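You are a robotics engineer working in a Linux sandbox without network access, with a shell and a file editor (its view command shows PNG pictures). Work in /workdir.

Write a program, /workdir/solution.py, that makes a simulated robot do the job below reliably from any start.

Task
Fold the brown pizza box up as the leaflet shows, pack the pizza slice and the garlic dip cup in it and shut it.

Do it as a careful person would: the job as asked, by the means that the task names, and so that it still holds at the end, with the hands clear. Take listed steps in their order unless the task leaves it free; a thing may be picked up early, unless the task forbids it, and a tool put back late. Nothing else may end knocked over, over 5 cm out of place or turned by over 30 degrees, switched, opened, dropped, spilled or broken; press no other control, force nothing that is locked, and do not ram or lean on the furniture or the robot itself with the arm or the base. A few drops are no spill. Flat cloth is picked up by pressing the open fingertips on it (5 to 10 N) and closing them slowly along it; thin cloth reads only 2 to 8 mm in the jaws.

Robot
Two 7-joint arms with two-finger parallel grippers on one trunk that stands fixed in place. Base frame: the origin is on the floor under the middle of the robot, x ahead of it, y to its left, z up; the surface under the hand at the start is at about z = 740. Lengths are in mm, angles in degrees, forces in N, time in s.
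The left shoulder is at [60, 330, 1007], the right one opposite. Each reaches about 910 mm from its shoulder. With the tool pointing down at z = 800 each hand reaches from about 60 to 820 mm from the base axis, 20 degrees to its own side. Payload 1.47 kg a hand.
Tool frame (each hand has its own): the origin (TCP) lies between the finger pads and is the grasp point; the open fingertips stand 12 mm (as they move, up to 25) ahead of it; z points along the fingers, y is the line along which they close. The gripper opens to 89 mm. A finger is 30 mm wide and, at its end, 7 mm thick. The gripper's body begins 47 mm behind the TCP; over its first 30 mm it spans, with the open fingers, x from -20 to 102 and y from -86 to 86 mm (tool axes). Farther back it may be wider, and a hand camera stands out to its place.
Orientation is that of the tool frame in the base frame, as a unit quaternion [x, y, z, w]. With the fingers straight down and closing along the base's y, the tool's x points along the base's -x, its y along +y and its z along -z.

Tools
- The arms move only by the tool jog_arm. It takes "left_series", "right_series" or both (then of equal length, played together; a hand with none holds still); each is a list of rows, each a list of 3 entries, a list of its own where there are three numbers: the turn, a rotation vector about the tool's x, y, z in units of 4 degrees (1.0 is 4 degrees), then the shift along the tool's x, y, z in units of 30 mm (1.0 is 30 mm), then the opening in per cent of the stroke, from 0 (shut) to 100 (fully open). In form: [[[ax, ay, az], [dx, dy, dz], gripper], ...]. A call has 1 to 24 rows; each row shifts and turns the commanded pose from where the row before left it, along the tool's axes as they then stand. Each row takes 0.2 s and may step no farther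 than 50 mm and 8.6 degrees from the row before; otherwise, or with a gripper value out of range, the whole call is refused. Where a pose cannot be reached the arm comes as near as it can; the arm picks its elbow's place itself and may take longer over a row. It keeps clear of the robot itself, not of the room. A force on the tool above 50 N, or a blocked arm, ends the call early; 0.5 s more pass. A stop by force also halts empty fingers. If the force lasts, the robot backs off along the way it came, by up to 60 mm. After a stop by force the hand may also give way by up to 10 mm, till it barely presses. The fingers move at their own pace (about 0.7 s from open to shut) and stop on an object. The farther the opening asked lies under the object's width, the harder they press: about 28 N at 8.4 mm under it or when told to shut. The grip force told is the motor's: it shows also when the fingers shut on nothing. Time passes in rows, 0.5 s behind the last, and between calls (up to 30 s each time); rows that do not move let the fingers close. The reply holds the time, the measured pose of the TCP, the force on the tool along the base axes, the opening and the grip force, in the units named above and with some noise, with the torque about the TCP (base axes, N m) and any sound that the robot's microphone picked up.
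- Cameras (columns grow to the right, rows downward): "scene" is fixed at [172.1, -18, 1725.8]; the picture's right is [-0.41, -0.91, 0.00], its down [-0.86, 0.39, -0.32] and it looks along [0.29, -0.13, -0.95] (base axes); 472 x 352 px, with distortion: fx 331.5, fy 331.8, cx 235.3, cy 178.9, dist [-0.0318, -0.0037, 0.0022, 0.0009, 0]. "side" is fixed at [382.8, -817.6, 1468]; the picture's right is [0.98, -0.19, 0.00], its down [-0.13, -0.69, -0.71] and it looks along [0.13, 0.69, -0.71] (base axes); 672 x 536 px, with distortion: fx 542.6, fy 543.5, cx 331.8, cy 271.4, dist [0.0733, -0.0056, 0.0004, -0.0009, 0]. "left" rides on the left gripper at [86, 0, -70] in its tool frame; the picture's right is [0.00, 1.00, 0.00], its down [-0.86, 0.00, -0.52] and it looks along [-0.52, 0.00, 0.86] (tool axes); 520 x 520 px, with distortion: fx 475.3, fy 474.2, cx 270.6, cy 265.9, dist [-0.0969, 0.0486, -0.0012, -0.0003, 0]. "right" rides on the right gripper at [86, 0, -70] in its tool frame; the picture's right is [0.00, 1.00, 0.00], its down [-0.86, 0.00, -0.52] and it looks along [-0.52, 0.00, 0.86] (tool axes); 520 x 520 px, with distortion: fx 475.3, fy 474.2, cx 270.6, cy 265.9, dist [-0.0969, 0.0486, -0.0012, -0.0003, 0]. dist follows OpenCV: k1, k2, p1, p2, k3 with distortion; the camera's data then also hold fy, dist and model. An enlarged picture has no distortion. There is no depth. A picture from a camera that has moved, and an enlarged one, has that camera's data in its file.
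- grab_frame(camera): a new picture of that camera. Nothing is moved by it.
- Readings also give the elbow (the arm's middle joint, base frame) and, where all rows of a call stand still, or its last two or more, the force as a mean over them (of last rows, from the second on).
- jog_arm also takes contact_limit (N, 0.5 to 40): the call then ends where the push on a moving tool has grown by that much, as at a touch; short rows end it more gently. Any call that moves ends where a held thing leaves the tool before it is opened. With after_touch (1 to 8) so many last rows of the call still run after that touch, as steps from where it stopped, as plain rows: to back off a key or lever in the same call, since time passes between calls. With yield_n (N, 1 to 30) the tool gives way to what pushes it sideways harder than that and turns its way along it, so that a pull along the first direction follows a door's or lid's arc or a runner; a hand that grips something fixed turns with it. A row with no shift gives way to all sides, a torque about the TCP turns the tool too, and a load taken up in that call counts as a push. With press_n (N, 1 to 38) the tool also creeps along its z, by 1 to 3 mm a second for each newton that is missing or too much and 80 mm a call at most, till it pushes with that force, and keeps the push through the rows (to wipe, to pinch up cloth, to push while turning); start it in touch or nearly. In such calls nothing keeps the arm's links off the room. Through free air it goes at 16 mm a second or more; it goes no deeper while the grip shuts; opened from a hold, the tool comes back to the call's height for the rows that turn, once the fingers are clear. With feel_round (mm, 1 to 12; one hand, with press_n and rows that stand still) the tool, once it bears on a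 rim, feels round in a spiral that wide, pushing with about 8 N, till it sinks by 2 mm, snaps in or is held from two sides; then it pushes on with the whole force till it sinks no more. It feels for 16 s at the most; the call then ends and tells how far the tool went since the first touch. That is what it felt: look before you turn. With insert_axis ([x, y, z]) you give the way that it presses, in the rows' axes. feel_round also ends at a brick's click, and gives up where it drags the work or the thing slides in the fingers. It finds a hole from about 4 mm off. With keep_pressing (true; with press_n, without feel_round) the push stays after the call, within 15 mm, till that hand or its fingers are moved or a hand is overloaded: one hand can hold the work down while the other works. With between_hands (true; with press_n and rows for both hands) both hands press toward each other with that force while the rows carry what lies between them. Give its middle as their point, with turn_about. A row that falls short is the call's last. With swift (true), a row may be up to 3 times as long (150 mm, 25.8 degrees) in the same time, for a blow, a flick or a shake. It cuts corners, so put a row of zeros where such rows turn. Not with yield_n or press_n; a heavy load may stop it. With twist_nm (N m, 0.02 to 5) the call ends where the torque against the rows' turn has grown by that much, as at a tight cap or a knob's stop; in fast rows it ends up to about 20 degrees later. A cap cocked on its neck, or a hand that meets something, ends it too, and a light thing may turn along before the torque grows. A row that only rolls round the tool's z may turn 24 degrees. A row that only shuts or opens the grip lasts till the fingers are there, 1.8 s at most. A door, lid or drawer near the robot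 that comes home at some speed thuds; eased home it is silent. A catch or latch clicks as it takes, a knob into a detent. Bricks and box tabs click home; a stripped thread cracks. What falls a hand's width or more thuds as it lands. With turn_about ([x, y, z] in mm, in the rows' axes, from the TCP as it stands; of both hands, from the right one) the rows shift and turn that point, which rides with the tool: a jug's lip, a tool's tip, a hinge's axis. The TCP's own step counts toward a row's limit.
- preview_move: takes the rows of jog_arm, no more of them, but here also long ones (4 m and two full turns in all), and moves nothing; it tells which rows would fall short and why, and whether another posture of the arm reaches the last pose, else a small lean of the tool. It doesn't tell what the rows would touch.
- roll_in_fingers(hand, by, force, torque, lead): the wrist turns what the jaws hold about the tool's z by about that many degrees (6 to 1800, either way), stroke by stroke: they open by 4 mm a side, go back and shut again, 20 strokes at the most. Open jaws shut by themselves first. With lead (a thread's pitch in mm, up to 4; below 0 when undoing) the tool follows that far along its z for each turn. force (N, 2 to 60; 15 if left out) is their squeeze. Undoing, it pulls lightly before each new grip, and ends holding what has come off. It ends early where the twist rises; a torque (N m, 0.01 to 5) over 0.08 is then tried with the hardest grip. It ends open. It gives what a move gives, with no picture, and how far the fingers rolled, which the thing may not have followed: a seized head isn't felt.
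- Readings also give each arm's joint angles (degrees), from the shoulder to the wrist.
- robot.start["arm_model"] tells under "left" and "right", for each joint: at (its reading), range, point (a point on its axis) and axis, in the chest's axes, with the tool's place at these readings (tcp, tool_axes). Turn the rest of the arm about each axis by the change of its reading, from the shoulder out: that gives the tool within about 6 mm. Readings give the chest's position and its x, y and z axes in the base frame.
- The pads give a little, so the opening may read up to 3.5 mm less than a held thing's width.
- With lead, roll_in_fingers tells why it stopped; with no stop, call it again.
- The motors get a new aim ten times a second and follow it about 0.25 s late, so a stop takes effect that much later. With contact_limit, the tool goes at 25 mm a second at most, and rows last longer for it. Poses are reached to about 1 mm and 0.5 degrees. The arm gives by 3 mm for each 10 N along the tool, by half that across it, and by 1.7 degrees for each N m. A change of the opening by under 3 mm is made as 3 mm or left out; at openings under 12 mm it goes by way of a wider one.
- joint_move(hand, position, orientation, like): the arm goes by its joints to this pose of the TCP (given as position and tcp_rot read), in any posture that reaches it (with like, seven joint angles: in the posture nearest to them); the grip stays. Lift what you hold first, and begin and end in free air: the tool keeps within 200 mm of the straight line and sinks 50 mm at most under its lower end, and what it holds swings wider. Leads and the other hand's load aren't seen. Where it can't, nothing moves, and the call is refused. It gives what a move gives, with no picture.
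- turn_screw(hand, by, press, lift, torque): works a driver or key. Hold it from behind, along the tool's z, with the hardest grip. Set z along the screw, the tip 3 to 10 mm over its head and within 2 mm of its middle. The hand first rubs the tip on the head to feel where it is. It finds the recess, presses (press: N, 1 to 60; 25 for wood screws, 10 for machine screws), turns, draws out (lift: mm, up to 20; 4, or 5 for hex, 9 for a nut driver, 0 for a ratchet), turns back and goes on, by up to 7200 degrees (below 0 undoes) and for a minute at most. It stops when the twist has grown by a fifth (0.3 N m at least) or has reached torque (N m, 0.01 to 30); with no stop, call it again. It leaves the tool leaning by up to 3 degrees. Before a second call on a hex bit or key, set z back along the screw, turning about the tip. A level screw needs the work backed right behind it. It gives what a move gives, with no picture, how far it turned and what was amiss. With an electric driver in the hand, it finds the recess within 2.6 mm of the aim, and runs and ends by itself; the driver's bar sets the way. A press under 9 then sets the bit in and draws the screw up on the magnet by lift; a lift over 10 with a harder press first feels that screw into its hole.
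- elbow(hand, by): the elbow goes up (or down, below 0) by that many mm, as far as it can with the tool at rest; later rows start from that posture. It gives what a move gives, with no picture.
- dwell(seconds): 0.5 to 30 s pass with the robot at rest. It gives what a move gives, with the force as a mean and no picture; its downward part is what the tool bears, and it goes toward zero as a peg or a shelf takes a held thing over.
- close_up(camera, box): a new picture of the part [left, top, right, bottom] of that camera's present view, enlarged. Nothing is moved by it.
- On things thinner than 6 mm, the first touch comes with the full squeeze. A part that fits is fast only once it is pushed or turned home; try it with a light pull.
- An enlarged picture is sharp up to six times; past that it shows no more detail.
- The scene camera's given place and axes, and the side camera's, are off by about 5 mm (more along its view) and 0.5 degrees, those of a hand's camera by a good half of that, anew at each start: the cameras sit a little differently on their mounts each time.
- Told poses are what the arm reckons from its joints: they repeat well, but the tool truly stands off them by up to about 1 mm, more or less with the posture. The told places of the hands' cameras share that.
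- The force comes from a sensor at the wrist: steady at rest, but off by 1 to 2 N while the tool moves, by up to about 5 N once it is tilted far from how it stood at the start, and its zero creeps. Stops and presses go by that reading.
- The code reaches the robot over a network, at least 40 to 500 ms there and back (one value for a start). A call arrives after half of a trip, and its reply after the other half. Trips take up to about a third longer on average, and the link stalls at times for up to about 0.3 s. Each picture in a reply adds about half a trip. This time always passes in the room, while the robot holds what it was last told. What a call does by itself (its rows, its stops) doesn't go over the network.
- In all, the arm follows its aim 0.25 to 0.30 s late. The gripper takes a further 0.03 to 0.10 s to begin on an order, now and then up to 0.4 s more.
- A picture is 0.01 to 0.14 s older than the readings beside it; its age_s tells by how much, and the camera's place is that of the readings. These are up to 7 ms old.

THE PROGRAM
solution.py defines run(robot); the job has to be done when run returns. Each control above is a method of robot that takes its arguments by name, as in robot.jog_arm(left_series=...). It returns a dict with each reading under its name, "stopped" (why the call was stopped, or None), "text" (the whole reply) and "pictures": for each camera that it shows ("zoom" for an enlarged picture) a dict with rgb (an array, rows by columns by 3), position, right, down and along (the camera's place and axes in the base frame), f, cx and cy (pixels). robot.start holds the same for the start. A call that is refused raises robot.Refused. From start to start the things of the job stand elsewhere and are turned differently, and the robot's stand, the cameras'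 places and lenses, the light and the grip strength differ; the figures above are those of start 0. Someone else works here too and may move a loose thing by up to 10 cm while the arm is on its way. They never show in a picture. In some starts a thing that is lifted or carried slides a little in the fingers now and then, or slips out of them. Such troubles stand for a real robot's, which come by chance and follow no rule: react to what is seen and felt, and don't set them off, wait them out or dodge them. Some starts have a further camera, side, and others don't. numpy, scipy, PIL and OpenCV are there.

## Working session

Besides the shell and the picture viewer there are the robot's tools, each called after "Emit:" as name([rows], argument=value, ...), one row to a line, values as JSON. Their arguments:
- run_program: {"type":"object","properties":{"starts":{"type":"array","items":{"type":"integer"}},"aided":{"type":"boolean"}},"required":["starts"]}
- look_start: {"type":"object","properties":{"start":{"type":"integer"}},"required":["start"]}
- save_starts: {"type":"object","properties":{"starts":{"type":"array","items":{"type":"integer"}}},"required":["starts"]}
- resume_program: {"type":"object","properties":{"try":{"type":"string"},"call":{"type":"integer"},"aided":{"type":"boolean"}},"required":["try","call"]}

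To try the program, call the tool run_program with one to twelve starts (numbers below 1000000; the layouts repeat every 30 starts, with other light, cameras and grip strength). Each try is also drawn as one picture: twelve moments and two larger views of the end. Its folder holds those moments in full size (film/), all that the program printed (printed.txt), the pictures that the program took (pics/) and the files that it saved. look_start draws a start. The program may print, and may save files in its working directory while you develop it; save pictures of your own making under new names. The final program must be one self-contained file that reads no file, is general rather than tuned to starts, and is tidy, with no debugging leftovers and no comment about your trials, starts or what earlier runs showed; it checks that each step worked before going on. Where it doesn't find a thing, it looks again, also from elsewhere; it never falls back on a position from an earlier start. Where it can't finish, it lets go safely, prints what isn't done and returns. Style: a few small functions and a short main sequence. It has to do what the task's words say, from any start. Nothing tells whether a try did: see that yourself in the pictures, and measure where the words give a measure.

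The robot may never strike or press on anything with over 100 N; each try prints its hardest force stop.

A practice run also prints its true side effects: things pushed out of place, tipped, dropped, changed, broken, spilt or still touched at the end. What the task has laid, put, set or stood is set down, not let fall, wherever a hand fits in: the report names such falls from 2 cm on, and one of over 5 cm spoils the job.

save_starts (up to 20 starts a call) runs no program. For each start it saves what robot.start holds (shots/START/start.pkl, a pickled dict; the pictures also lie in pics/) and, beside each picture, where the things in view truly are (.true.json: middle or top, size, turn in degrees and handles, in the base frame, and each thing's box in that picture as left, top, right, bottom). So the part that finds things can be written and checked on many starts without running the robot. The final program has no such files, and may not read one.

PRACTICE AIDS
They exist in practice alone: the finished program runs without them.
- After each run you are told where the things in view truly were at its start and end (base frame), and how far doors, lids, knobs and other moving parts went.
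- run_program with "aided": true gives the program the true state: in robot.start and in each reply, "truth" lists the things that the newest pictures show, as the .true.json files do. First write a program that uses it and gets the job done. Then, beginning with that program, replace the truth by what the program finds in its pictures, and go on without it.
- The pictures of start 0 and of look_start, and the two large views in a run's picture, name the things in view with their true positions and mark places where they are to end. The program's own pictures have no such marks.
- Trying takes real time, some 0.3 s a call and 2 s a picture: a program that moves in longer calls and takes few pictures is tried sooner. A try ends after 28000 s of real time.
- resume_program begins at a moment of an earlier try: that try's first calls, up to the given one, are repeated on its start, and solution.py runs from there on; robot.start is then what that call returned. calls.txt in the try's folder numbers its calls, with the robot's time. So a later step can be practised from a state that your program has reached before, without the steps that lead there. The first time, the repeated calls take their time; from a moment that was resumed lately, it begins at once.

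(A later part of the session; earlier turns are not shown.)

View /workdir/pics/m0.png

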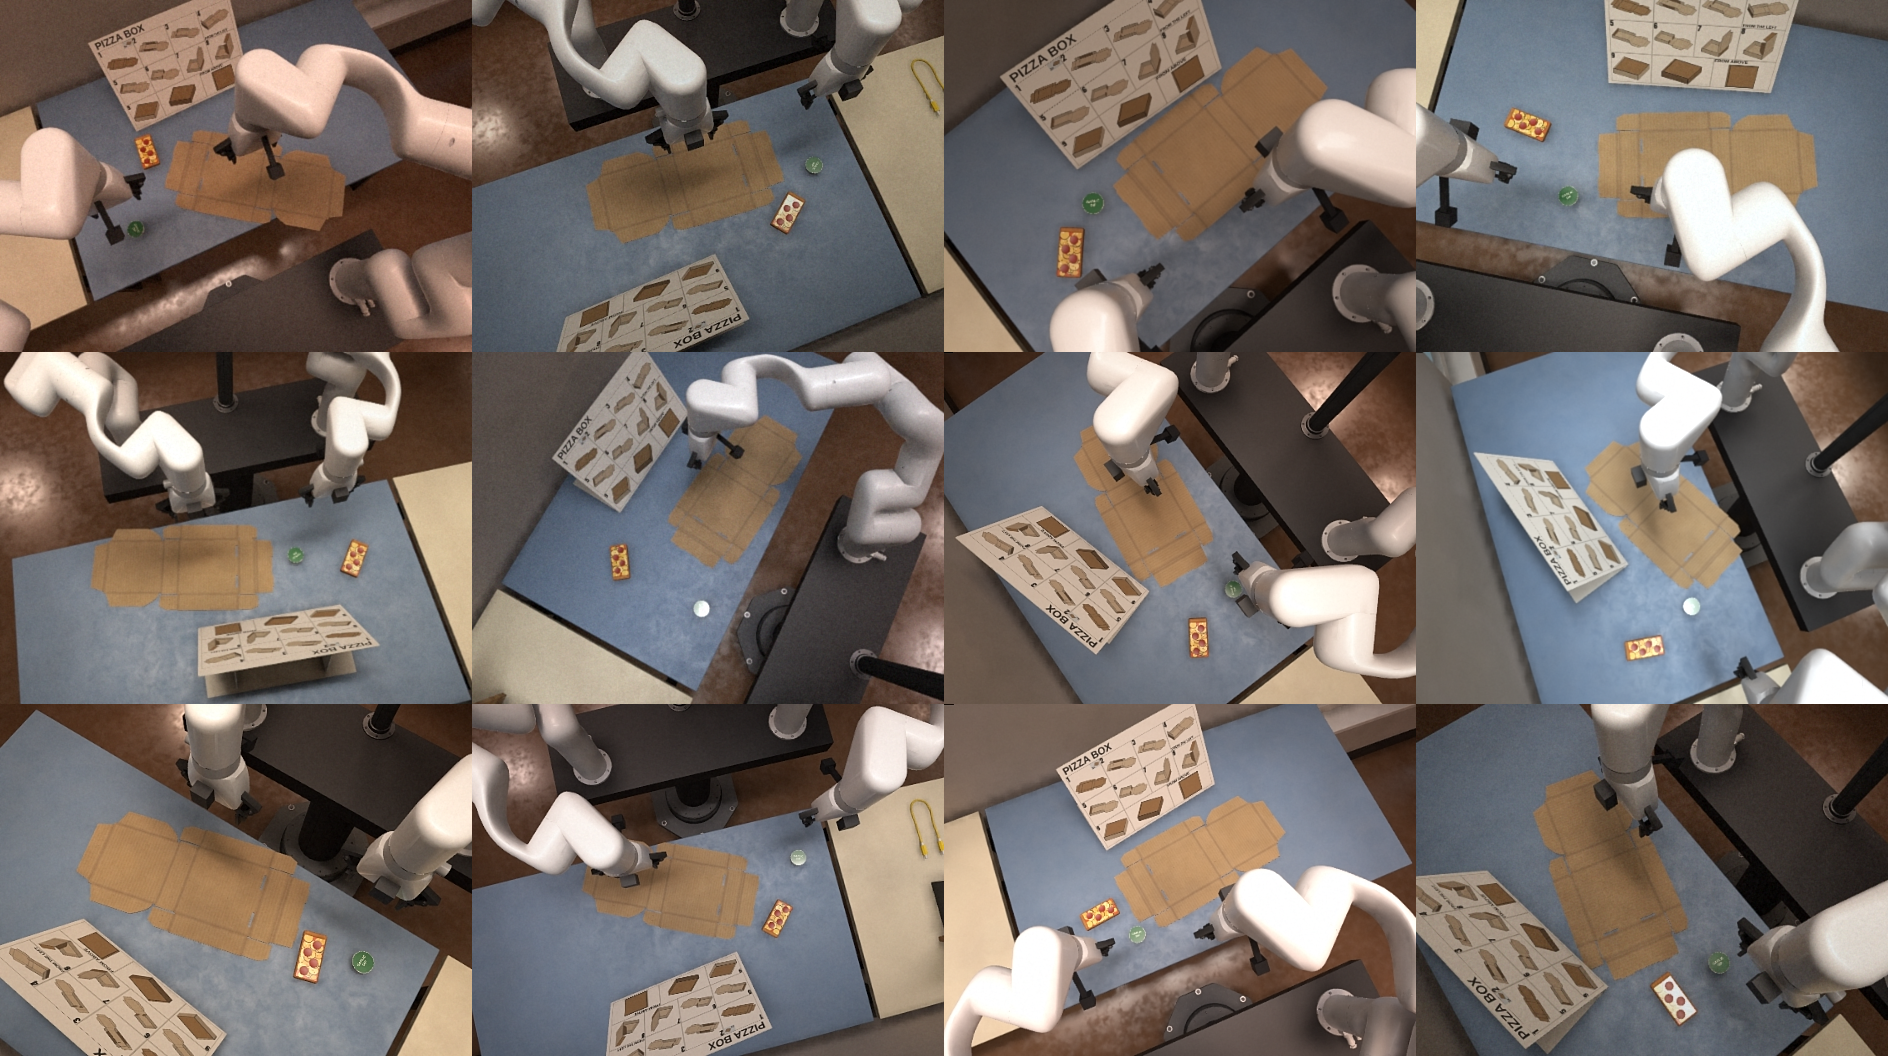

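View /workdir/pics/m1.png

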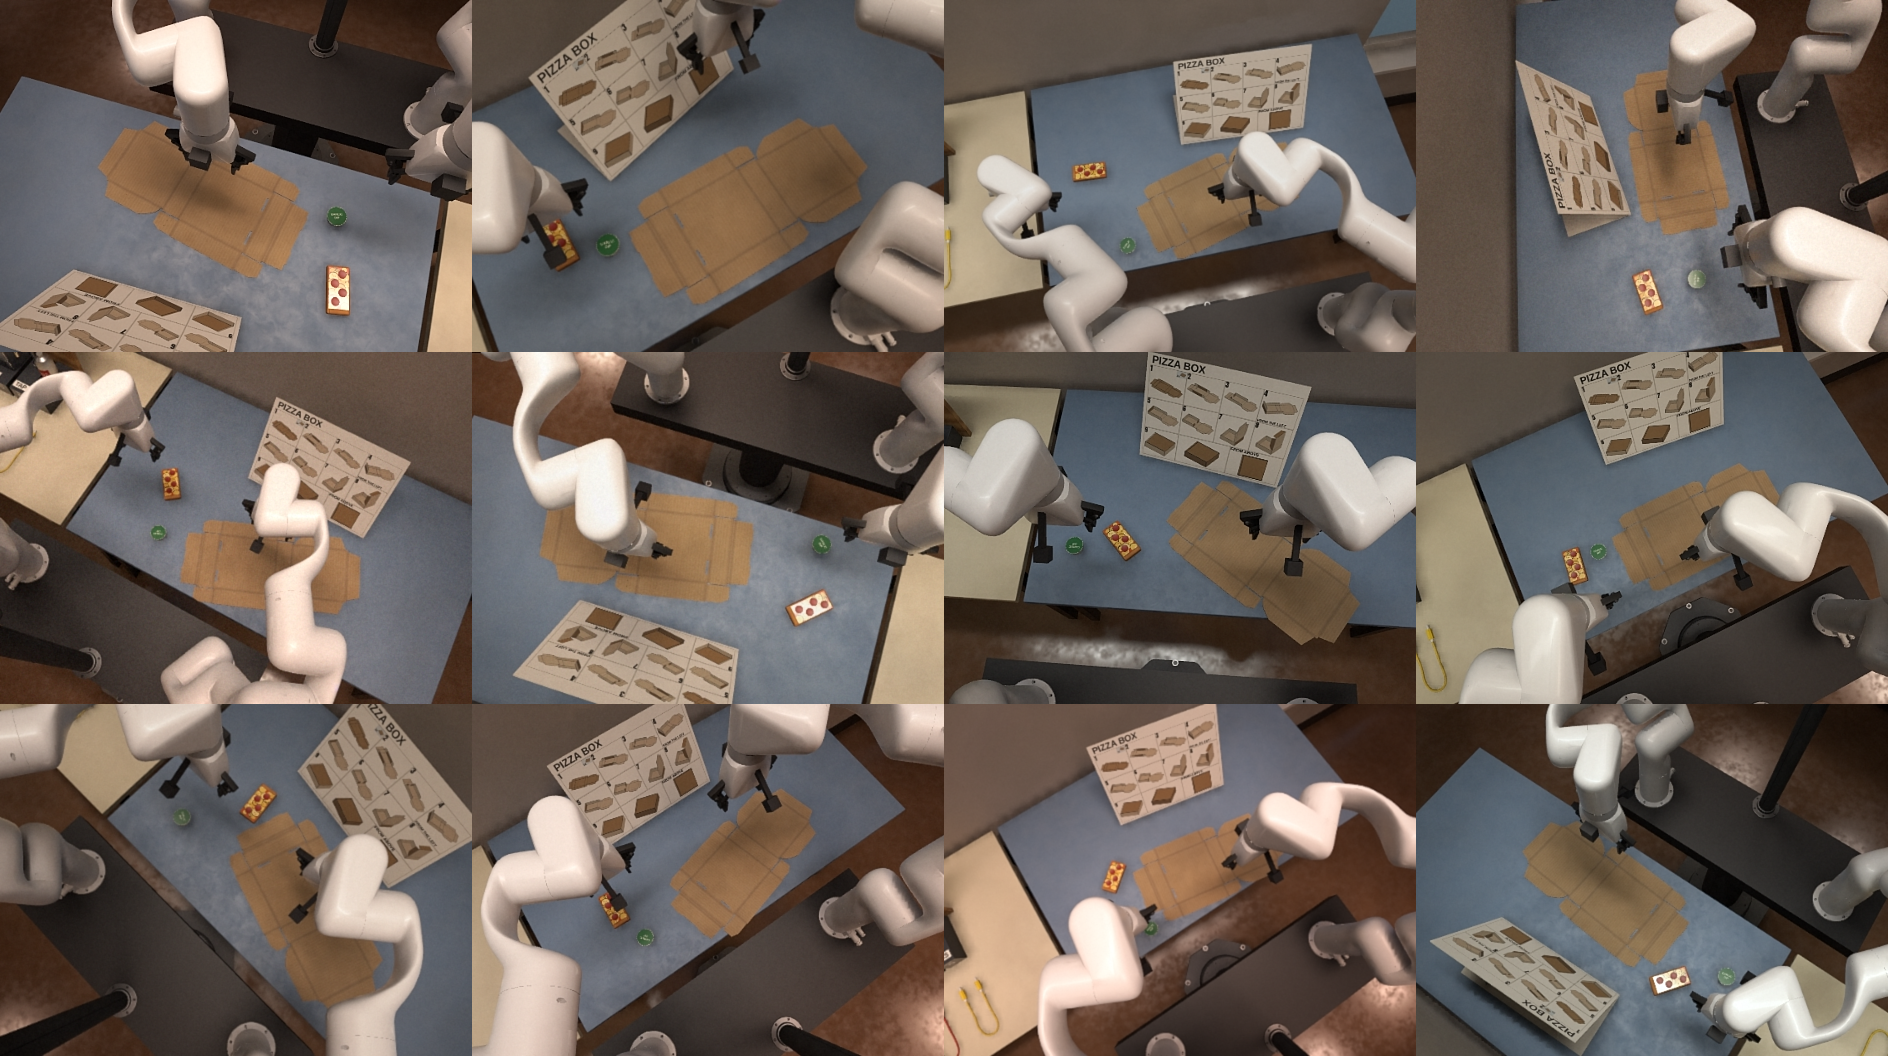

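```bash
cd /workdir; cat shots/5/pics/*.true.json | python3 -c "
import sys,re
s=sys.stdin.read()
for m in re.finditer(r'\{[^{}]*leaflet[^{}]*\}',s): print(m.group(0))"
python3 - <<'E'
import json,glob,numpy as np
for s in [2,1]:
    T={}
    for f in glob.glob(f'/workdir/shots/{s}/pics/*.true.json'):
        for t in json.load(open(f))['things']: T[t['name']]=t
    b=T['brown pizza box']; c=np.array(b['centre'])
    for n,t in T.items():
        t=dict(t); t.pop('box',None)
        for k in('centre','pivot','top'):
            if k in t: t[k]=(np.array(t[k])-c).tolist()
        if 'handles' in t: t['handles']=(np.array(t['handles'])-c).tolist()
        print(t)
for s in range(30):
    for f in glob.glob(f'/workdir/shots/{s}/pics/*.true.json'):
        for t in json.load(open(f))['things']:
            if 'leaflet' in t['name']: print(s,t); break
E
cat > solution.py <<'E'
import numpy as np, cv2
def run(robot):
    r = robot.close_up(camera='scene', box=[180,0,400,100])
    r = robot.close_up(camera='side', box=[420,60,672,360])
    print(r['text'])
    r = robot.joint_move(hand='right', position=[560,-150,1050], orientation=[0,0.9848,0,0.1736])
    print(r['text'])
    r = robot.grab_frame(camera='right')
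    r = robot.close_up(camera='right', box=[0,0,260,260])
    r = robot.close_up(camera='right', box=[260,0,520,260])
    r = robot.close_up(camera='right', box=[0,200,260,460])
    r = robot.close_up(camera='right', box=[260,200,520,460])
    r = robot.jog_arm(right_series=[[[0,0,0],[0,0,0],100]])
    print(r['text'], list(r['pictures']), r.keys())
E
```

```text
{"name": "pizza box leaflet", "centre": [864.0, -288.0, 873.0], "size": [420.0, 193.0, 265.0], "yaw": -94.0, "tilt": 0, "foot_top_z": [740.0, 1005.0]}
{"name": "pizza box leaflet", "centre": [864.0, -288.0, 873.0], "size": [420.0, 193.0, 265.0], "yaw": -94.0, "tilt": 0, "foot_top_z": [740.0, 1005.0], "box": [28, 334, 547, 537]}
{"name": "pizza box leaflet", "centre": [864.0, -288.0, 873.0], "size": [420.0, 193.0, 265.0], "yaw": -94.0, "tilt": 0, "foot_top_z": [740.0, 1005.0], "box": [79, -4, 215, 161]}
{"name": "pizza box leaflet", "centre": [864.0, -288.0, 873.0], "size": [420.0, 193.0, 265.0], "yaw": -94.0, "tilt": 0, "foot_top_z": [740.0, 1005.0], "box": [159, 79, 336, 281]}
{'name': 'brown pizza box', 'centre': [0.0, 0.0, 0.0], 'size': [173.0, 183.0, 3.0], 'yaw': 180.0, 'tilt': 0, 'foot_top_z': [740.0, 743.0]}
{'name': 'pizza slice', 'centre': [24.0, 359.0, 9.0], 'size': [54.0, 110.0, 20.0], 'yaw': -133.0, 'tilt': 0, 'foot_top_z': [740.0, 760.0]}
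{'name': 'brown pizza box inside', 'top': [0.0, -2.0, 2.0], 'size': [146.0, 146.0], 'yaw': 180.0}
{'name': 'garlic dip cup', 'centre': [75.0, 250.0, 11.0], 'size': [48.0, 48.0, 24.0], 'yaw': -122.0, 'tilt': 0, 'foot_top_z': [740.0, 764.0]}
{'name': 'brown pizza box right side', 'centre': [-111.0, 0.0, 0.0], 'moves': 'turns', 'axis': [0.0, 1.0, 0.0], 'pivot': [-87.0, 0.0, 0.0], 'now': 0.0, 'shut_open': [90.0, 0.0]}
{'name': 'brown pizza box right back ear', 'centre': [-111.0, -115.0, 0.0], 'handles': [[-107.0, -135.0, 0.0]], 'moves': 'turns', 'axis': [-1.0, 0.0, 0.0], 'pivot': [-112.0, -88.0, 0.0], 'now': 0.0, 'shut_open': [90.0, 0.0]}
{'name': 'brown pizza box right front ear', 'centre': [-110.0, 118.0, 0.0], 'handles': [[-106.0, 141.0, 0.0]], 'moves': 'turns', 'axis': [1.0, 0.0, 0.0], 'pivot': [-111.0, 89.0, 0.0], 'now': -0.0, 'shut_open': [90.0, 0.0]}
{'name': 'brown pizza box inner wall', 'centre': [1.0, 170.0, 0.0], 'handles': [[1.0, 186.0, 0.0]], 'moves': 'turns', 'axis': [1.0, 0.0, 0.0], 'pivot': [0.0, 146.0, 0.0], 'now': 0.0, 'shut_open': [90.0, 0.0]}
{'name': 'brown pizza box wall top', 'centre': [0.0, 143.0, 0.0], 'moves': 'turns', 'axis': [1.0, 0.0, 0.0], 'pivot': [0.0, 140.0, 0.0], 'now': -0.0, 'shut_open': [90.0, 0.0]}
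{'name': 'brown pizza box back wall', 'centre': [0.0, -116.0, 0.0], 'moves': 'turns', 'axis': [-1.0, 0.0, 0.0], 'pivot': [0.0, -92.0, 0.0], 'now': -0.0, 'shut_open': [90.0, 0.0]}
{'name': 'brown pizza box front wall', 'centre': [0.0, 116.0, 0.0], 'moves': 'turns', 'axis': [1.0, 0.0, 0.0], 'pivot': [0.0, 92.0, 0.0], 'now': -0.0, 'shut_open': [90.0, 0.0]}
{'name': 'brown pizza box right lid wing', 'centre': [-102.0, -229.0, 0.0], 'handles': [[-115.0, -240.0, 0.0]], 'moves': 'turns', 'axis': [0.0, 1.0, 0.0], 'pivot': [-83.0, -226.0, 0.0], 'now': 0.0, 'shut_open': [90.0, 0.0]}
{'name': 'brown pizza box lid', 'centre': [-1.0, -226.0, 0.0], 'moves': 'turns', 'axis': [-1.0, 0.0, 0.0], 'pivot': [-1.0, -140.0, 0.0], 'now': 0.0, 'shut_open': [90.0, 0.0]}
{'name': 'brown pizza box left side', 'centre': [111.0, 0.0, 0.0], 'moves': 'turns', 'axis': [0.0, -1.0, 0.0], 'pivot': [86.0, 0.0, 0.0], 'now': 0.0, 'shut_open': [90.0, 0.0]}
{'name': 'brown pizza box left back ear', 'centre': [110.0, -116.0, 0.0], 'handles': [[100.0, -136.0, 0.0]], 'moves': 'turns', 'axis': [-1.0, 0.0, 0.0], 'pivot': [111.0, -89.0, 0.0], 'now': 0.0, 'shut_open': [90.0, 0.0]}
{'name': 'brown pizza box left front ear', 'centre': [111.0, 117.0, 0.0], 'handles': [[101.0, 140.0, 0.0]], 'moves': 'turns', 'axis': [1.0, 0.0, 0.0], 'pivot': [112.0, 88.0, 0.0], 'now': -0.0, 'shut_open': [90.0, 0.0]}
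{'name': 'brown pizza box', 'centre': [0.0, 0.0, 0.0], 'size': [173.0, 183.0, 3.0], 'yaw': 177.0, 'tilt': 0, 'foot_top_z': [740.0, 743.0]}
{'name': 'pizza slice', 'centre': [179.0, 161.0, 9.0], 'size': [54.0, 110.0, 20.0], 'yaw': 40.0, 'tilt': 0, 'foot_top_z': [740.0, 760.0]}
{'name': 'brown pizza box inside', 'top': [-1.0, -2.0, 2.0], 'size': [146.0, 146.0], 'yaw': 177.0}
{'name': 'garlic dip cup', 'centre': [80.0, 280.0, 11.0], 'size': [48.0, 48.0, 24.0], 'yaw': -55.0, 'tilt': 0, 'foot_top_z': [740.0, 764.0]}
{'name': 'brown pizza box back wall', 'centre': [-7.0, -115.0, 0.0], 'moves': 'turns', 'axis': [-1.0, 0.05, 0.0], 'pivot': [-5.0, -91.0, 0.0], 'now': -0.0, 'shut_open': [90.0, 0.0]}
{'name': 'brown pizza box inner wall', 'centre': [9.0, 170.0, 0.0], 'handles': [[9.0, 186.0, 0.0]], 'moves': 'turns', 'axis': [1.0, -0.05, 0.0], 'pivot': [7.0, 146.0, 0.0], 'now': 0.0, 'shut_open': [90.0, 0.0]}
{'name': 'brown pizza box right side', 'centre': [-111.0, 6.0, 0.0], 'moves': 'turns', 'axis': [0.05, 1.0, 0.0], 'pivot': [-87.0, 5.0, 0.0], 'now': 0.0, 'shut_open': [90.0, 0.0]}
{'name': 'brown pizza box right back ear', 'centre': [-117.0, -109.0, 0.0], 'handles': [[-114.0, -130.0, 0.0]], 'moves': 'turns', 'axis': [-1.0, 0.05, 0.0], 'pivot': [-116.0, -82.0, 0.0], 'now': 0.0, 'shut_open': [90.0, 0.0]}
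{'name': 'brown pizza box wall top', 'centre': [7.0, 143.0, 0.0], 'moves': 'turns', 'axis': [1.0, -0.05, 0.0], 'pivot': [7.0, 140.0, 0.0], 'now': -0.0, 'shut_open': [90.0, 0.0]}
{'name': 'brown pizza box left side', 'centre': [110.0, -6.0, 0.0], 'moves': 'turns', 'axis': [-0.05, -1.0, 0.0], 'pivot': [86.0, -4.0, 0.0], 'now': 0.0, 'shut_open': [90.0, 0.0]}
{'name': 'brown pizza box left back ear', 'centre': [104.0, -121.0, 0.0], 'handles': [[93.0, -141.0, 0.0]], 'moves': 'turns', 'axis': [-1.0, 0.05, 0.0], 'pivot': [106.0, -94.0, 0.0], 'now': 0.0, 'shut_open': [90.0, 0.0]}
{'name': 'brown pizza box front wall', 'centre': [6.0, 116.0, 0.0], 'moves': 'turns', 'axis': [1.0, -0.05, 0.0], 'pivot': [4.0, 92.0, 0.0], 'now': -0.0, 'shut_open': [90.0, 0.0]}
{'name': 'brown pizza box right front ear', 'centre': [-105.0, 123.0, 0.0], 'handles': [[-99.0, 146.0, 0.0]], 'moves': 'turns', 'axis': [1.0, -0.05, 0.0], 'pivot': [-107.0, 94.0, 0.0], 'now': -0.0, 'shut_open': [90.0, 0.0]}
{'name': 'brown pizza box lid', 'centre': [-13.0, -226.0, 0.0], 'moves': 'turns', 'axis': [-1.0, 0.05, 0.0], 'pivot': [-8.0, -139.0, 0.0], 'now': 0.0, 'shut_open': [90.0, 0.0]}
{'name': 'brown pizza box right lid wing', 'centre': [-113.0, -224.0, 0.0], 'handles': [[-127.0, -234.0, 0.0]], 'moves': 'turns', 'axis': [0.05, 1.0, 0.0], 'pivot': [-94.0, -221.0, 0.0], 'now': 0.0, 'shut_open': [90.0, 0.0]}
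{'name': 'brown pizza box left front ear', 'centre': [116.0, 112.0, 0.0], 'handles': [[108.0, 135.0, 0.0]], 'moves': 'turns', 'axis': [1.0, -0.05, 0.0], 'pivot': [115.0, 82.0, 0.0], 'now': -0.0, 'shut_open': [90.0, 0.0]}
5 {'name': 'pizza box leaflet', 'centre': [864.0, -288.0, 873.0], 'size': [420.0, 193.0, 265.0], 'yaw': -94.0, 'tilt': 0, 'foot_top_z': [740.0, 1005.0], 'box': [159, 79, 336, 281]}
5 {'name': 'pizza box leaflet', 'centre': [864.0, -288.0, 873.0], 'size': [420.0, 193.0, 265.0], 'yaw': -94.0, 'tilt': 0, 'foot_top_z': [740.0, 1005.0], 'box': [79, -4, 215, 161]}
5 {'name': 'pizza box leaflet', 'centre': [864.0, -288.0, 873.0], 'size': [420.0, 193.0, 265.0], 'yaw': -94.0, 'tilt': 0, 'foot_top_z': [740.0, 1005.0], 'box': [28, 334, 547, 537]}
5 {'name': 'pizza box leaflet', 'centre': [864.0, -288.0, 873.0], 'size': [420.0, 193.0, 265.0], 'yaw': -94.0, 'tilt': 0, 'foot_top_z': [740.0, 1005.0]}
7 {'name': 'pizza box leaflet', 'centre': [741.0, -91.0, 873.0], 'size': [420.0, 193.0, 265.0], 'yaw': -74.0, 'tilt': 0, 'foot_top_z': [740.0, 1005.0], 'box': [380, 122, 678, 451]}
7 {'name': 'pizza box leaflet', 'centre': [741.0, -91.0, 873.0], 'size': [420.0, 193.0, 265.0], 'yaw': -74.0, 'tilt': 0, 'foot_top_z': [740.0, 1005.0], 'box': [58, 99, 213, 251]}
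7 {'name': 'pizza box leaflet', 'centre': [741.0, -91.0, 873.0], 'size': [420.0, 193.0, 265.0], 'yaw': -74.0, 'tilt': 0, 'foot_top_z': [740.0, 1005.0], 'box': [-6, 264, 480, 538]}
7 {'name': 'pizza box leaflet', 'centre': [741.0, -91.0, 873.0], 'size': [420.0, 193.0, 265.0], 'yaw': -74.0, 'tilt': 0, 'foot_top_z': [740.0, 1005.0], 'box': [-5, 389, 0, 397]}
13 {'name': 'pizza box leaflet', 'centre': [728.0, -173.0, 873.0], 'size': [420.0, 193.0, 265.0], 'yaw': -72.0, 'tilt': 0, 'foot_top_z': [740.0, 1005.0], 'box': [184, 112, 338, 296]}
13 {'name': 'pizza box leaflet', 'centre': [728.0, -173.0, 873.0], 'size': [420.0, 193.0, 265.0], 'yaw': -72.0, 'tilt': 0, 'foot_top_z': [740.0, 1005.0], 'box': [56, -3, 262, 182]}
13 {'name': 'pizza box leaflet', 'centre': [728.0, -173.0, 873.0], 'size': [420.0, 193.0, 265.0], 'yaw': -72.0, 'tilt': 0, 'foot_top_z': [740.0, 1005.0], 'box': [133, 152, 546, 540]}
13 {'name': 'pizza box leaflet', 'centre': [728.0, -173.0, 873.0], 'size': [420.0, 193.0, 265.0], 'yaw': -72.0, 'tilt': 0, 'foot_top_z': [740.0, 1005.0], 'box': [-6, 293, 213, 541]}
15 {'name': 'pizza box leaflet', 'centre': [711.0, -216.0, 873.0], 'size': [420.0, 193.0, 265.0], 'yaw': -77.0, 'tilt': 0, 'foot_top_z': [740.0, 1005.0], 'box': [208, 58, 408, 279]}
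15 {'name': 'pizza box leaflet', 'centre': [711.0, -216.0, 873.0], 'size': [420.0, 193.0, 265.0], 'yaw': -77.0, 'tilt': 0, 'foot_top_z': [740.0, 1005.0], 'box': [99, 59, 215, 237]}
15 {'name': 'pizza box leaflet', 'centre': [711.0, -216.0, 873.0], 'size': [420.0, 193.0, 265.0], 'yaw': -77.0, 'tilt': 0, 'foot_top_z': [740.0, 1005.0], 'box': [-4, 291, 493, 538]}
15 {'name': 'pizza box leaflet', 'centre': [711.0, -216.0, 873.0], 'size': [420.0, 193.0, 265.0], 'yaw': -77.0, 'tilt': 0, 'foot_top_z': [740.0, 1005.0], 'box': [-6, 306, 169, 541]}
17 {'name': 'pizza box leaflet', 'centre': [788.0, -136.0, 873.0], 'size': [420.0, 193.0, 265.0], 'yaw': -89.0, 'tilt': 0, 'foot_top_z': [740.0, 1005.0], 'box': [155, 90, 311, 287]}
17 {'name': 'pizza box leaflet', 'centre': [788.0, -136.0, 873.0], 'size': [420.0, 193.0, 265.0], 'yaw': -89.0, 'tilt': 0, 'foot_top_z': [740.0, 1005.0], 'box': [40, 248, 267, 361]}
17 {'name': 'pizza box leaflet', 'centre': [788.0, -136.0, 873.0], 'size': [420.0, 193.0, 265.0], 'yaw': -89.0, 'tilt': 0, 'foot_top_z': [740.0, 1005.0], 'box': [68, 311, 547, 538]}
17 {'name': 'pizza box leaflet', 'centre': [788.0, -136.0, 873.0], 'size': [420.0, 193.0, 265.0], 'yaw': -89.0, 'tilt': 0, 'foot_top_z': [740.0, 1005.0], 'box': [-5, 376, 156, 540]}
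24 {'name': 'pizza box leaflet', 'centre': [761.0, -124.0, 873.0], 'size': [420.0, 193.0, 265.0], 'yaw': -75.0, 'tilt': 0, 'foot_top_z': [740.0, 1005.0], 'box': [112, -3, 393, 277]}
24 {'name': 'pizza box leaflet', 'centre': [761.0, -124.0, 873.0], 'size': [420.0, 193.0, 265.0], 'yaw': -75.0, 'tilt': 0, 'foot_top_z': [740.0, 1005.0], 'box': [52, 231, 259, 344]}
24 {'name': 'pizza box leaflet', 'centre': [761.0, -124.0, 873.0], 'size': [420.0, 193.0, 265.0], 'yaw': -75.0, 'tilt': 0, 'foot_top_z': [740.0, 1005.0], 'box': [90, 290, 547, 539]}
24 {'name': 'pizza box leaflet', 'centre': [761.0, -124.0, 873.0], 'size': [420.0, 193.0, 265.0], 'yaw': -75.0, 'tilt': 0, 'foot_top_z': [740.0, 1005.0], 'box': [-6, 307, 167, 540]}
25 {'name': 'pizza box leaflet', 'centre': [754.0, -290.0, 873.0], 'size': [420.0, 193.0, 265.0], 'yaw': -104.0, 'tilt': 0, 'foot_top_z': [740.0, 1005.0], 'box': [342, 248, 678, 549]}
25 {'name': 'pizza box leaflet', 'centre': [754.0, -290.0, 873.0], 'size': [420.0, 193.0, 265.0], 'yaw': -104.0, 'tilt': 0, 'foot_top_z': [740.0, 1005.0], 'box': [143, -5, 301, 111]}
25 {'name': 'pizza box leaflet', 'centre': [754.0, -290.0, 873.0], 'size': [420.0, 193.0, 265.0], 'yaw': -104.0, 'tilt': 0, 'foot_top_z': [740.0, 1005.0], 'box': [86, 287, 547, 539]}
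25 {'name': 'pizza box leaflet', 'centre': [754.0, -290.0, 873.0], 'size': [420.0, 193.0, 265.0], 'yaw': -104.0, 'tilt': 0, 'foot_top_z': [740.0, 1005.0], 'box': [-6, 341, 89, 432]}
```

Emit:
run_program(starts=[3], aided=true)

```text
start 3: the program ran to its end; ended at 3 s after 9 calls; force stops 0; side effects: none; picture: runs/003_start3/film.png
truly, at the start (base frame, mm): brown pizza box middle [522.0, -240.0, 741.0], turned -168.0 degrees; pizza slice middle [549.0, 148.0, 750.0], turned -11.0 degrees; brown pizza box inside top [522.0, -242.0, 743.0], turned -168.0 degrees; garlic dip cup middle [389.0, 4.0, 752.0], turned -54.0 degrees; brown pizza box right side middle [413.0, -263.0, 741.0], turned to 0.0 degrees (shut 90.0, open 0.0); brown pizza box right front ear middle [389.0, -148.0, 741.0], turned to -0.0 degrees (shut 90.0, open 0.0); brown pizza box right back ear middle [438.0, -376.0, 741.0], turned to 0.0 degrees (shut 90.0, open 0.0); brown pizza box front wall middle [497.0, -127.0, 741.0], turned to -0.0 degrees (shut 90.0, open 0.0); brown pizza box back wall middle [546.0, -353.0, 741.0], turned to -0.0 degrees (shut 90.0, open 0.0); brown pizza box wall top middle [491.0, -100.0, 741.0], turned to -0.0 degrees (shut 90.0, open 0.0); brown pizza box inner wall middle [486.0, -74.0, 741.0], turned to 0.0 degrees (shut 90.0, open 0.0); brown pizza box right lid wing middle [472.0, -485.0, 741.0], turned to 0.0 degrees (shut 90.0, open 0.0); brown pizza box left side middle [630.0, -217.0, 741.0], turned to 0.0 degrees (shut 90.0, open 0.0); brown pizza box left front ear middle [605.0, -102.0, 741.0], turned to -0.0 degrees (shut 90.0, open 0.0); brown pizza box lid middle [569.0, -461.0, 741.0], turned to 0.0 degrees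 (shut 90.0, open 0.0); brown pizza box left back ear middle [654.0, -329.0, 741.0], turned to 0.0 degrees (shut 90.0, open 0.0)
truly, at the end (base frame, mm): brown pizza box middle [522.0, -240.0, 741.0], turned -168.0 degrees; pizza slice middle [549.0, 148.0, 750.0], turned -11.0 degrees; brown pizza box inside top [522.0, -242.0, 743.0], turned -168.0 degrees; garlic dip cup middle [389.0, 4.0, 752.0], turned -54.0 degrees; brown pizza box left front ear middle [605.0, -102.0, 741.0], turned to -0.0 degrees (shut 90.0, open 0.0); brown pizza box front wall middle [497.0, -127.0, 741.0], turned to -0.0 degrees (shut 90.0, open 0.0); brown pizza box wall top middle [491.0, -100.0, 741.0], turned to -0.0 degrees (shut 90.0, open 0.0); brown pizza box left side middle [630.0, -217.0, 741.0], turned to 0.0 degrees (shut 90.0, open 0.0); brown pizza box inner wall middle [486.0, -74.0, 741.0], turned to 0.0 degrees (shut 90.0, open 0.0); pizza box leaflet middle [820.0, -228.0, 873.0], turned -83.0 degrees; brown pizza box right front ear middle [389.0, -148.0, 741.0], turned to -0.0 degrees (shut 90.0, open 0.0); brown pizza box right side middle [413.0, -263.0, 741.0], turned to 0.0 degrees (shut 90.0, open 0.0); brown pizza box left back ear middle [654.0, -329.0, 741.0], turned to 0.0 degrees (shut 90.0, open 0.0); brown pizza box back wall middle [546.0, -353.0, 741.0], turned to -0.0 degrees (shut 90.0, open 0.0); brown pizza box right back ear middle [438.0, -376.0, 741.0], turned to 0.0 degrees (shut 90.0, open 0.0); brown pizza box lid middle [569.0, -461.0, 741.0], turned to 0.0 degrees (shut 90.0, open 0.0)
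truly, parts that move: brown pizza box right side turns from 90 (shut) to 0 (open) degrees: 0 at the start, 0 to 0 on the way, 0 at the end; brown pizza box right front ear turns from 90 (shut) to 0 (open) degrees: -0 at the start, -0 to -0 on the way, -0 at the end; brown pizza box right back ear turns from 90 (shut) to 0 (open) degrees: 0 at the start, 0 to 0 on the way, 0 at the end; brown pizza box front wall turns from 90 (shut) to 0 (open) degrees: -0 at the start, -0 to -0 on the way, -0 at the end; brown pizza box back wall turns from 90 (shut) to 0 (open) degrees: -0 at the start, -0 to -0 on the way, -0 at the end; brown pizza box wall top turns from 90 (shut) to 0 (open) degrees: -0 at the start, -0 to -0 on the way, -0 at the end; brown pizza box inner wall turns from 90 (shut) to 0 (open) degrees: 0 at the start, 0 to 0 on the way, 0 at the end; brown pizza box right lid wing turns from 90 (shut) to 0 (open) degrees: 0 at the start, 0 to 0 on the way, 0 at the end
1.80 times; it has an f, cx and cy of its own
time_s: 1.6
left_position: [378.0, 101.7, 1076.4]
left_tcp_rot: [0.0, 1.0, 0.0, 0.0]
left_wrist_force: [-0.2, 0.0, 0.1]
left_torque: [0.0, -0.04, 0.01]
left_grip_width: 88.8
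left_grip_force: 0.0
left_joint angles: [43.6, -17.1, -6.6, 116.3, -2.0, 80.6, -142.5]
left_elbow: [38.1, 358.9, 1302.1]
right_position: [560.2, -150.0, 1049.7]
right_tcp_rot: [0.0, 0.985, -0.001, 0.173]
right_wrist_force: [0.2, -0.6, 0.1]
right_torque: [0.09, 0.02, 0.04]
right_grip_width: 88.8
right_grip_force: 0.0
right_joint angles: [88.5, -8.4, -62.7, 113.2, -19.7, 53.9, -145.8]
right_elbow: [105.8, -350.1, 1300.0]
chest position: [0.0, -0.0, 1007.0]
chest axes: [[1.0, 0.0001, 0.0], [-0.0001, 1.0, 0.0], [0.0, 0.0, 1.0]]
time_s: 2.9
left_position: [378.0, 101.7, 1076.4]
left_tcp_rot: [0.0, 1.0, 0.0, 0.0]
left_wrist_force: [-0.1, 0.0, 0.1]
left_mean force: [-0.12, -0.06, 0.04]
left_torque: [0.0, -0.03, 0.01]
left_grip_width: 88.8
left_grip_force: 0.1
left_joint angles: [43.6, -17.1, -6.6, 116.3, -2.0, 80.6, -142.5]
left_elbow: [38.1, 358.9, 1302.1]
right_position: [560.0, -149.6, 1049.6]
right_tcp_rot: [-0.001, 0.985, 0.0, 0.174]
right_wrist_force: [0.0, -0.4, 0.0]
right_mean force: [0.07, -0.4, -0.08]
right_torque: [0.05, 0.01, 0.03]
right_grip_width: 88.8
right_grip_force: 0.1
right_joint angles: [88.4, -8.7, -62.5, 113.4, -20.0, 53.7, -145.6]
right_elbow: [105.9, -352.0, 1299.9]
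right joints allow a turn about the tool's z of: [320.0, -50.0]
chest position: [0.0, -0.0, 1007.0]
chest axes: [[1.0, 0.0, 0.0], [0.0, 1.0, 0.0], [0.0, 0.0, 1.0]] [] dict_keys(['stopped', 'text', 'time_s', 'left_position', 'left_tcp_rot', 'left_wrist_force', 'left_mean force', 'left_torque', 'left_grip_width', 'left_grip_force', 'left_joint angles', 'left_elbow', 'right_position', 'right_tcp_rot', 'right_wrist_force', 'right_mean force', 'right_torque', 'right_grip_width', 'right_grip_force', 'right_joint angles', 'right_elbow', "right joints allow a turn about the tool's z of", 'chest position', 'chest axes', 'truth', 'pictures'])
```

```bash
cd /workdir; ls -R runs/*; cat runs/003_start3/calls.txt
```

```text
runs/003_start3:
calls.txt
film
film.png
pics
printed.txt
solution.py

runs/003_start3/film:
00_0s.png
01_0s.png
02_0s.png
03_0s.png
04_0s.png
05_0s.png
06_3s.png
07_3s.png
08_3s.png
09_3s.png
10_3s.png
11_3s.png

runs/003_start3/pics:
000_left.json
000_left.png
000_right.json
000_right.png
000_scene.json
000_scene.png
000_side.json
000_side.png
001_zoom.json
001_zoom.png
002_zoom.json
002_zoom.png
004_right.json
004_right.png
005_zoom.json
005_zoom.png
006_zoom.json
006_zoom.png
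007_zoom.json
007_zoom.png
008_zoom.json
008_zoom.png
1 0.1 s close_up
2 0.2 s close_up
3 1.6 s joint_move
4 1.7 s grab_frame
5 1.8 s close_up
6 1.9 s close_up
7 2.0 s close_up
8 2.1 s close_up
9 2.9 s jog_arm
```

View /workdir/runs/003_start3/pics/004_right.png

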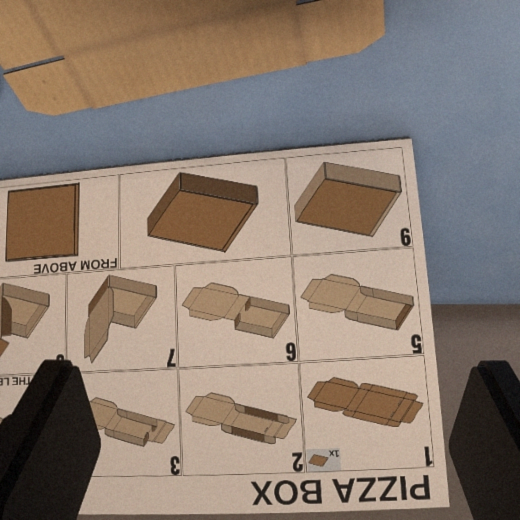

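View /workdir/runs/003_start3/film.png

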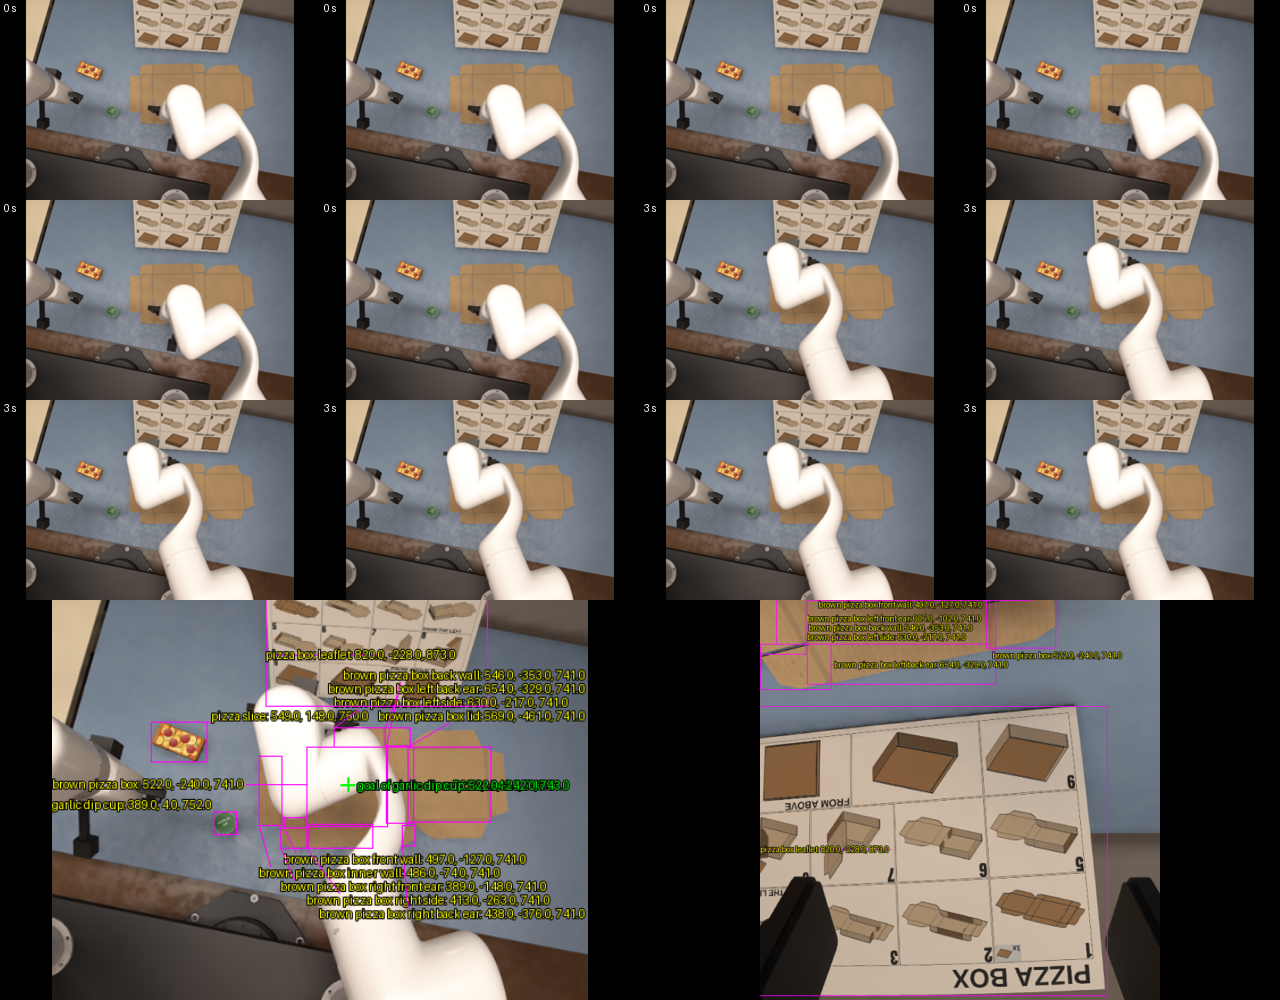

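```bash
cd /workdir; cat > solution.py <<'E'
import numpy as np, cv2
from scipy.spatial.transform import Rotation as Rot
def quat(z,x):
    z=np.array(z,float);z/=np.linalg.norm(z);x=np.array(x,float);x-=z*(x@z);x/=np.linalg.norm(x)
    return Rot.from_matrix(np.c_[x,np.cross(z,x),z]).as_quat().tolist()
def run(robot):
    r = robot.joint_move(hand='right', position=[560,-250,1060], orientation=[0,0.9848,0,0.1736])
    r = robot.grab_frame(camera='right')
    for y in (150,270,390):
        for x in (20,180,340):
            r = robot.close_up(camera='right', box=[x,y,x+170,y+130])
    # look straight down at the blank
    for p in ([450,-140,1000],[480,-260,1000],[510,-420,1000],[510,-520,1000]):
        r = robot.joint_move(hand='right', position=p, orientation=quat([-0.2,0,-1],[-1,0,0]))
        r = robot.grab_frame(camera='right')
        r = robot.close_up(camera='right', box=[0,0,520,400])
    r = robot.joint_move(hand='right', position=[450,-140,900], orientation=quat([0,0,-1],[-1,0,0]))
    r = robot.joint_move(hand='left', position=[450,170,900], orientation=quat([0,-1,-0.3],[0,0,-1]))
    r = robot.grab_frame(camera='left')
    r = robot.grab_frame(camera='side')
E
```

```text
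(no output)
```

Emit:
run_program(starts=[3], aided=true)

```text
start 3: the program ran to its end; ended at 16 s after 27 calls; force stops 0; side effects: none; picture: runs/004_start3/film.png
truly, at the start (base frame, mm): brown pizza box middle [522.0, -240.0, 741.0], turned -168.0 degrees; pizza slice middle [549.0, 148.0, 750.0], turned -11.0 degrees; brown pizza box inside top [522.0, -242.0, 743.0], turned -168.0 degrees; garlic dip cup middle [389.0, 4.0, 752.0], turned -54.0 degrees; brown pizza box right side middle [413.0, -263.0, 741.0], turned to 0.0 degrees (shut 90.0, open 0.0); brown pizza box right front ear middle [389.0, -148.0, 741.0], turned to -0.0 degrees (shut 90.0, open 0.0); brown pizza box right back ear middle [438.0, -376.0, 741.0], turned to 0.0 degrees (shut 90.0, open 0.0); brown pizza box front wall middle [497.0, -127.0, 741.0], turned to -0.0 degrees (shut 90.0, open 0.0); brown pizza box back wall middle [546.0, -353.0, 741.0], turned to -0.0 degrees (shut 90.0, open 0.0); brown pizza box wall top middle [491.0, -100.0, 741.0], turned to -0.0 degrees (shut 90.0, open 0.0); brown pizza box inner wall middle [486.0, -74.0, 741.0], turned to 0.0 degrees (shut 90.0, open 0.0); brown pizza box right lid wing middle [472.0, -485.0, 741.0], turned to 0.0 degrees (shut 90.0, open 0.0); brown pizza box left side middle [630.0, -217.0, 741.0], turned to 0.0 degrees (shut 90.0, open 0.0); brown pizza box left front ear middle [605.0, -102.0, 741.0], turned to -0.0 degrees (shut 90.0, open 0.0); brown pizza box lid middle [569.0, -461.0, 741.0], turned to 0.0 degrees (shut 90.0, open 0.0); brown pizza box left back ear middle [654.0, -329.0, 741.0], turned to 0.0 degrees (shut 90.0, open 0.0)
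truly, at the end (base frame, mm): brown pizza box middle [522.0, -240.0, 741.0], turned -168.0 degrees; pizza slice middle [549.0, 148.0, 750.0], turned -11.0 degrees; brown pizza box inside top [522.0, -242.0, 743.0], turned -168.0 degrees; garlic dip cup middle [389.0, 4.0, 752.0], turned -54.0 degrees; brown pizza box front wall middle [497.0, -127.0, 741.0], turned to -0.0 degrees (shut 90.0, open 0.0); brown pizza box wall top middle [491.0, -100.0, 741.0], turned to -0.0 degrees (shut 90.0, open 0.0); brown pizza box right front ear middle [389.0, -148.0, 741.0], turned to -0.0 degrees (shut 90.0, open 0.0); brown pizza box inner wall middle [486.0, -74.0, 741.0], turned to 0.0 degrees (shut 90.0, open 0.0); brown pizza box right side middle [413.0, -263.0, 741.0], turned to 0.0 degrees (shut 90.0, open 0.0); brown pizza box left front ear middle [605.0, -102.0, 741.0], turned to -0.0 degrees (shut 90.0, open 0.0); brown pizza box left side middle [630.0, -217.0, 741.0], turned to 0.0 degrees (shut 90.0, open 0.0); brown pizza box back wall middle [546.0, -353.0, 741.0], turned to -0.0 degrees (shut 90.0, open 0.0); brown pizza box right back ear middle [438.0, -376.0, 741.0], turned to 0.0 degrees (shut 90.0, open 0.0); brown pizza box left back ear middle [654.0, -329.0, 741.0], turned to 0.0 degrees (shut 90.0, open 0.0); brown pizza box lid middle [569.0, -461.0, 741.0], turned to 0.0 degrees (shut 90.0, open 0.0); pizza box leaflet middle [820.0, -228.0, 873.0], turned -83.0 degrees
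truly, parts that move: brown pizza box right side turns from 90 (shut) to 0 (open) degrees: 0 at the start, 0 to 0 on the way, 0 at the end; brown pizza box right front ear turns from 90 (shut) to 0 (open) degrees: -0 at the start, -0 to -0 on the way, -0 at the end; brown pizza box right back ear turns from 90 (shut) to 0 (open) degrees: 0 at the start, 0 to 0 on the way, 0 at the end; brown pizza box front wall turns from 90 (shut) to 0 (open) degrees: -0 at the start, -0 to -0 on the way, -0 at the end; brown pizza box back wall turns from 90 (shut) to 0 (open) degrees: -0 at the start, -0 to -0 on the way, -0 at the end; brown pizza box wall top turns from 90 (shut) to 0 (open) degrees: -0 at the start, -0 to -0 on the way, -0 at the end; brown pizza box inner wall turns from 90 (shut) to 0 (open) degrees: 0 at the start, 0 to 0 on the way, 0 at the end; brown pizza box right lid wing turns from 90 (shut) to 0 (open) degrees: 0 at the start, 0 to 0 on the way, 0 at the end
```

```bash
cd /workdir; ls runs/004_start3/pics/*.png | xargs -n1 basename | tr '\n' ' '; mkdir -p dev; cat > dev/u.py <<'E'
import json,cv2,numpy as np,glob
def load(p):
    c=json.load(open(p[:-4]+'.json'))
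    for k in('position','right','down','along'): c[k]=np.array(c[k],float)
    c['bgr']=cv2.imread(p); c['rgb']=c['bgr'][:,:,::-1].copy()
    return c
def proj(c,P):
    d=np.asarray(P,float)-c['position']
    z=d@c['along'];x=d@c['right']/z;y=d@c['down']/z
    if c.get('dist') is not None:
        k1,k2,p1,p2,k3=c['dist'];r=x*x+y*y;g=1+k1*r+k2*r*r+k3*r**3
        x,y=x*g+2*p1*x*y+p2*(r+2*x*x),y*g+p1*(r+2*y*y)+2*p2*x*y
    return np.stack([c['cx']+c['f']*x,c['cy']+c.get('fy',c['f'])*y],-1)
def ortho(c,o,ex,ey,xs,ys):
    X,Y=np.meshgrid(xs,ys);P=np.asarray(o)+X[...,None]*np.asarray(ex)+Y[...,None]*np.asarray(ey)
    uv=proj(c,P).astype(np.float32)
    return cv2.remap(c['bgr'],uv[...,0],uv[...,1],cv2.INTER_CUBIC)
E
python3 - <<'E'
import sys;sys.path.insert(0,'/workdir/dev')
from u import *
d='/workdir/runs/004_start3/pics/'
ims=[cv2.imread(d+f'{i:03d}_zoom.png') for i in range(3,12)]
print(ims[0].shape)
m=np.vstack([np.hstack(ims[k*3:k*3+3]) for k in range(3)])
cv2.imwrite('/workdir/pics/leaf.png',m[::-1,::-1])
E
```

```text
000_left.png 000_right.png 000_scene.png 000_side.png 002_right.png 003_zoom.png 004_zoom.png 005_zoom.png 006_zoom.png 007_zoom.png 008_zoom.png 009_zoom.png 010_zoom.png 011_zoom.png 013_right.png 014_zoom.png 017_right.png 018_zoom.png 020_right.png 021_zoom.png 023_right.png 024_zoom.png 028_left.png 029_side.png (520, 520, 3)
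```

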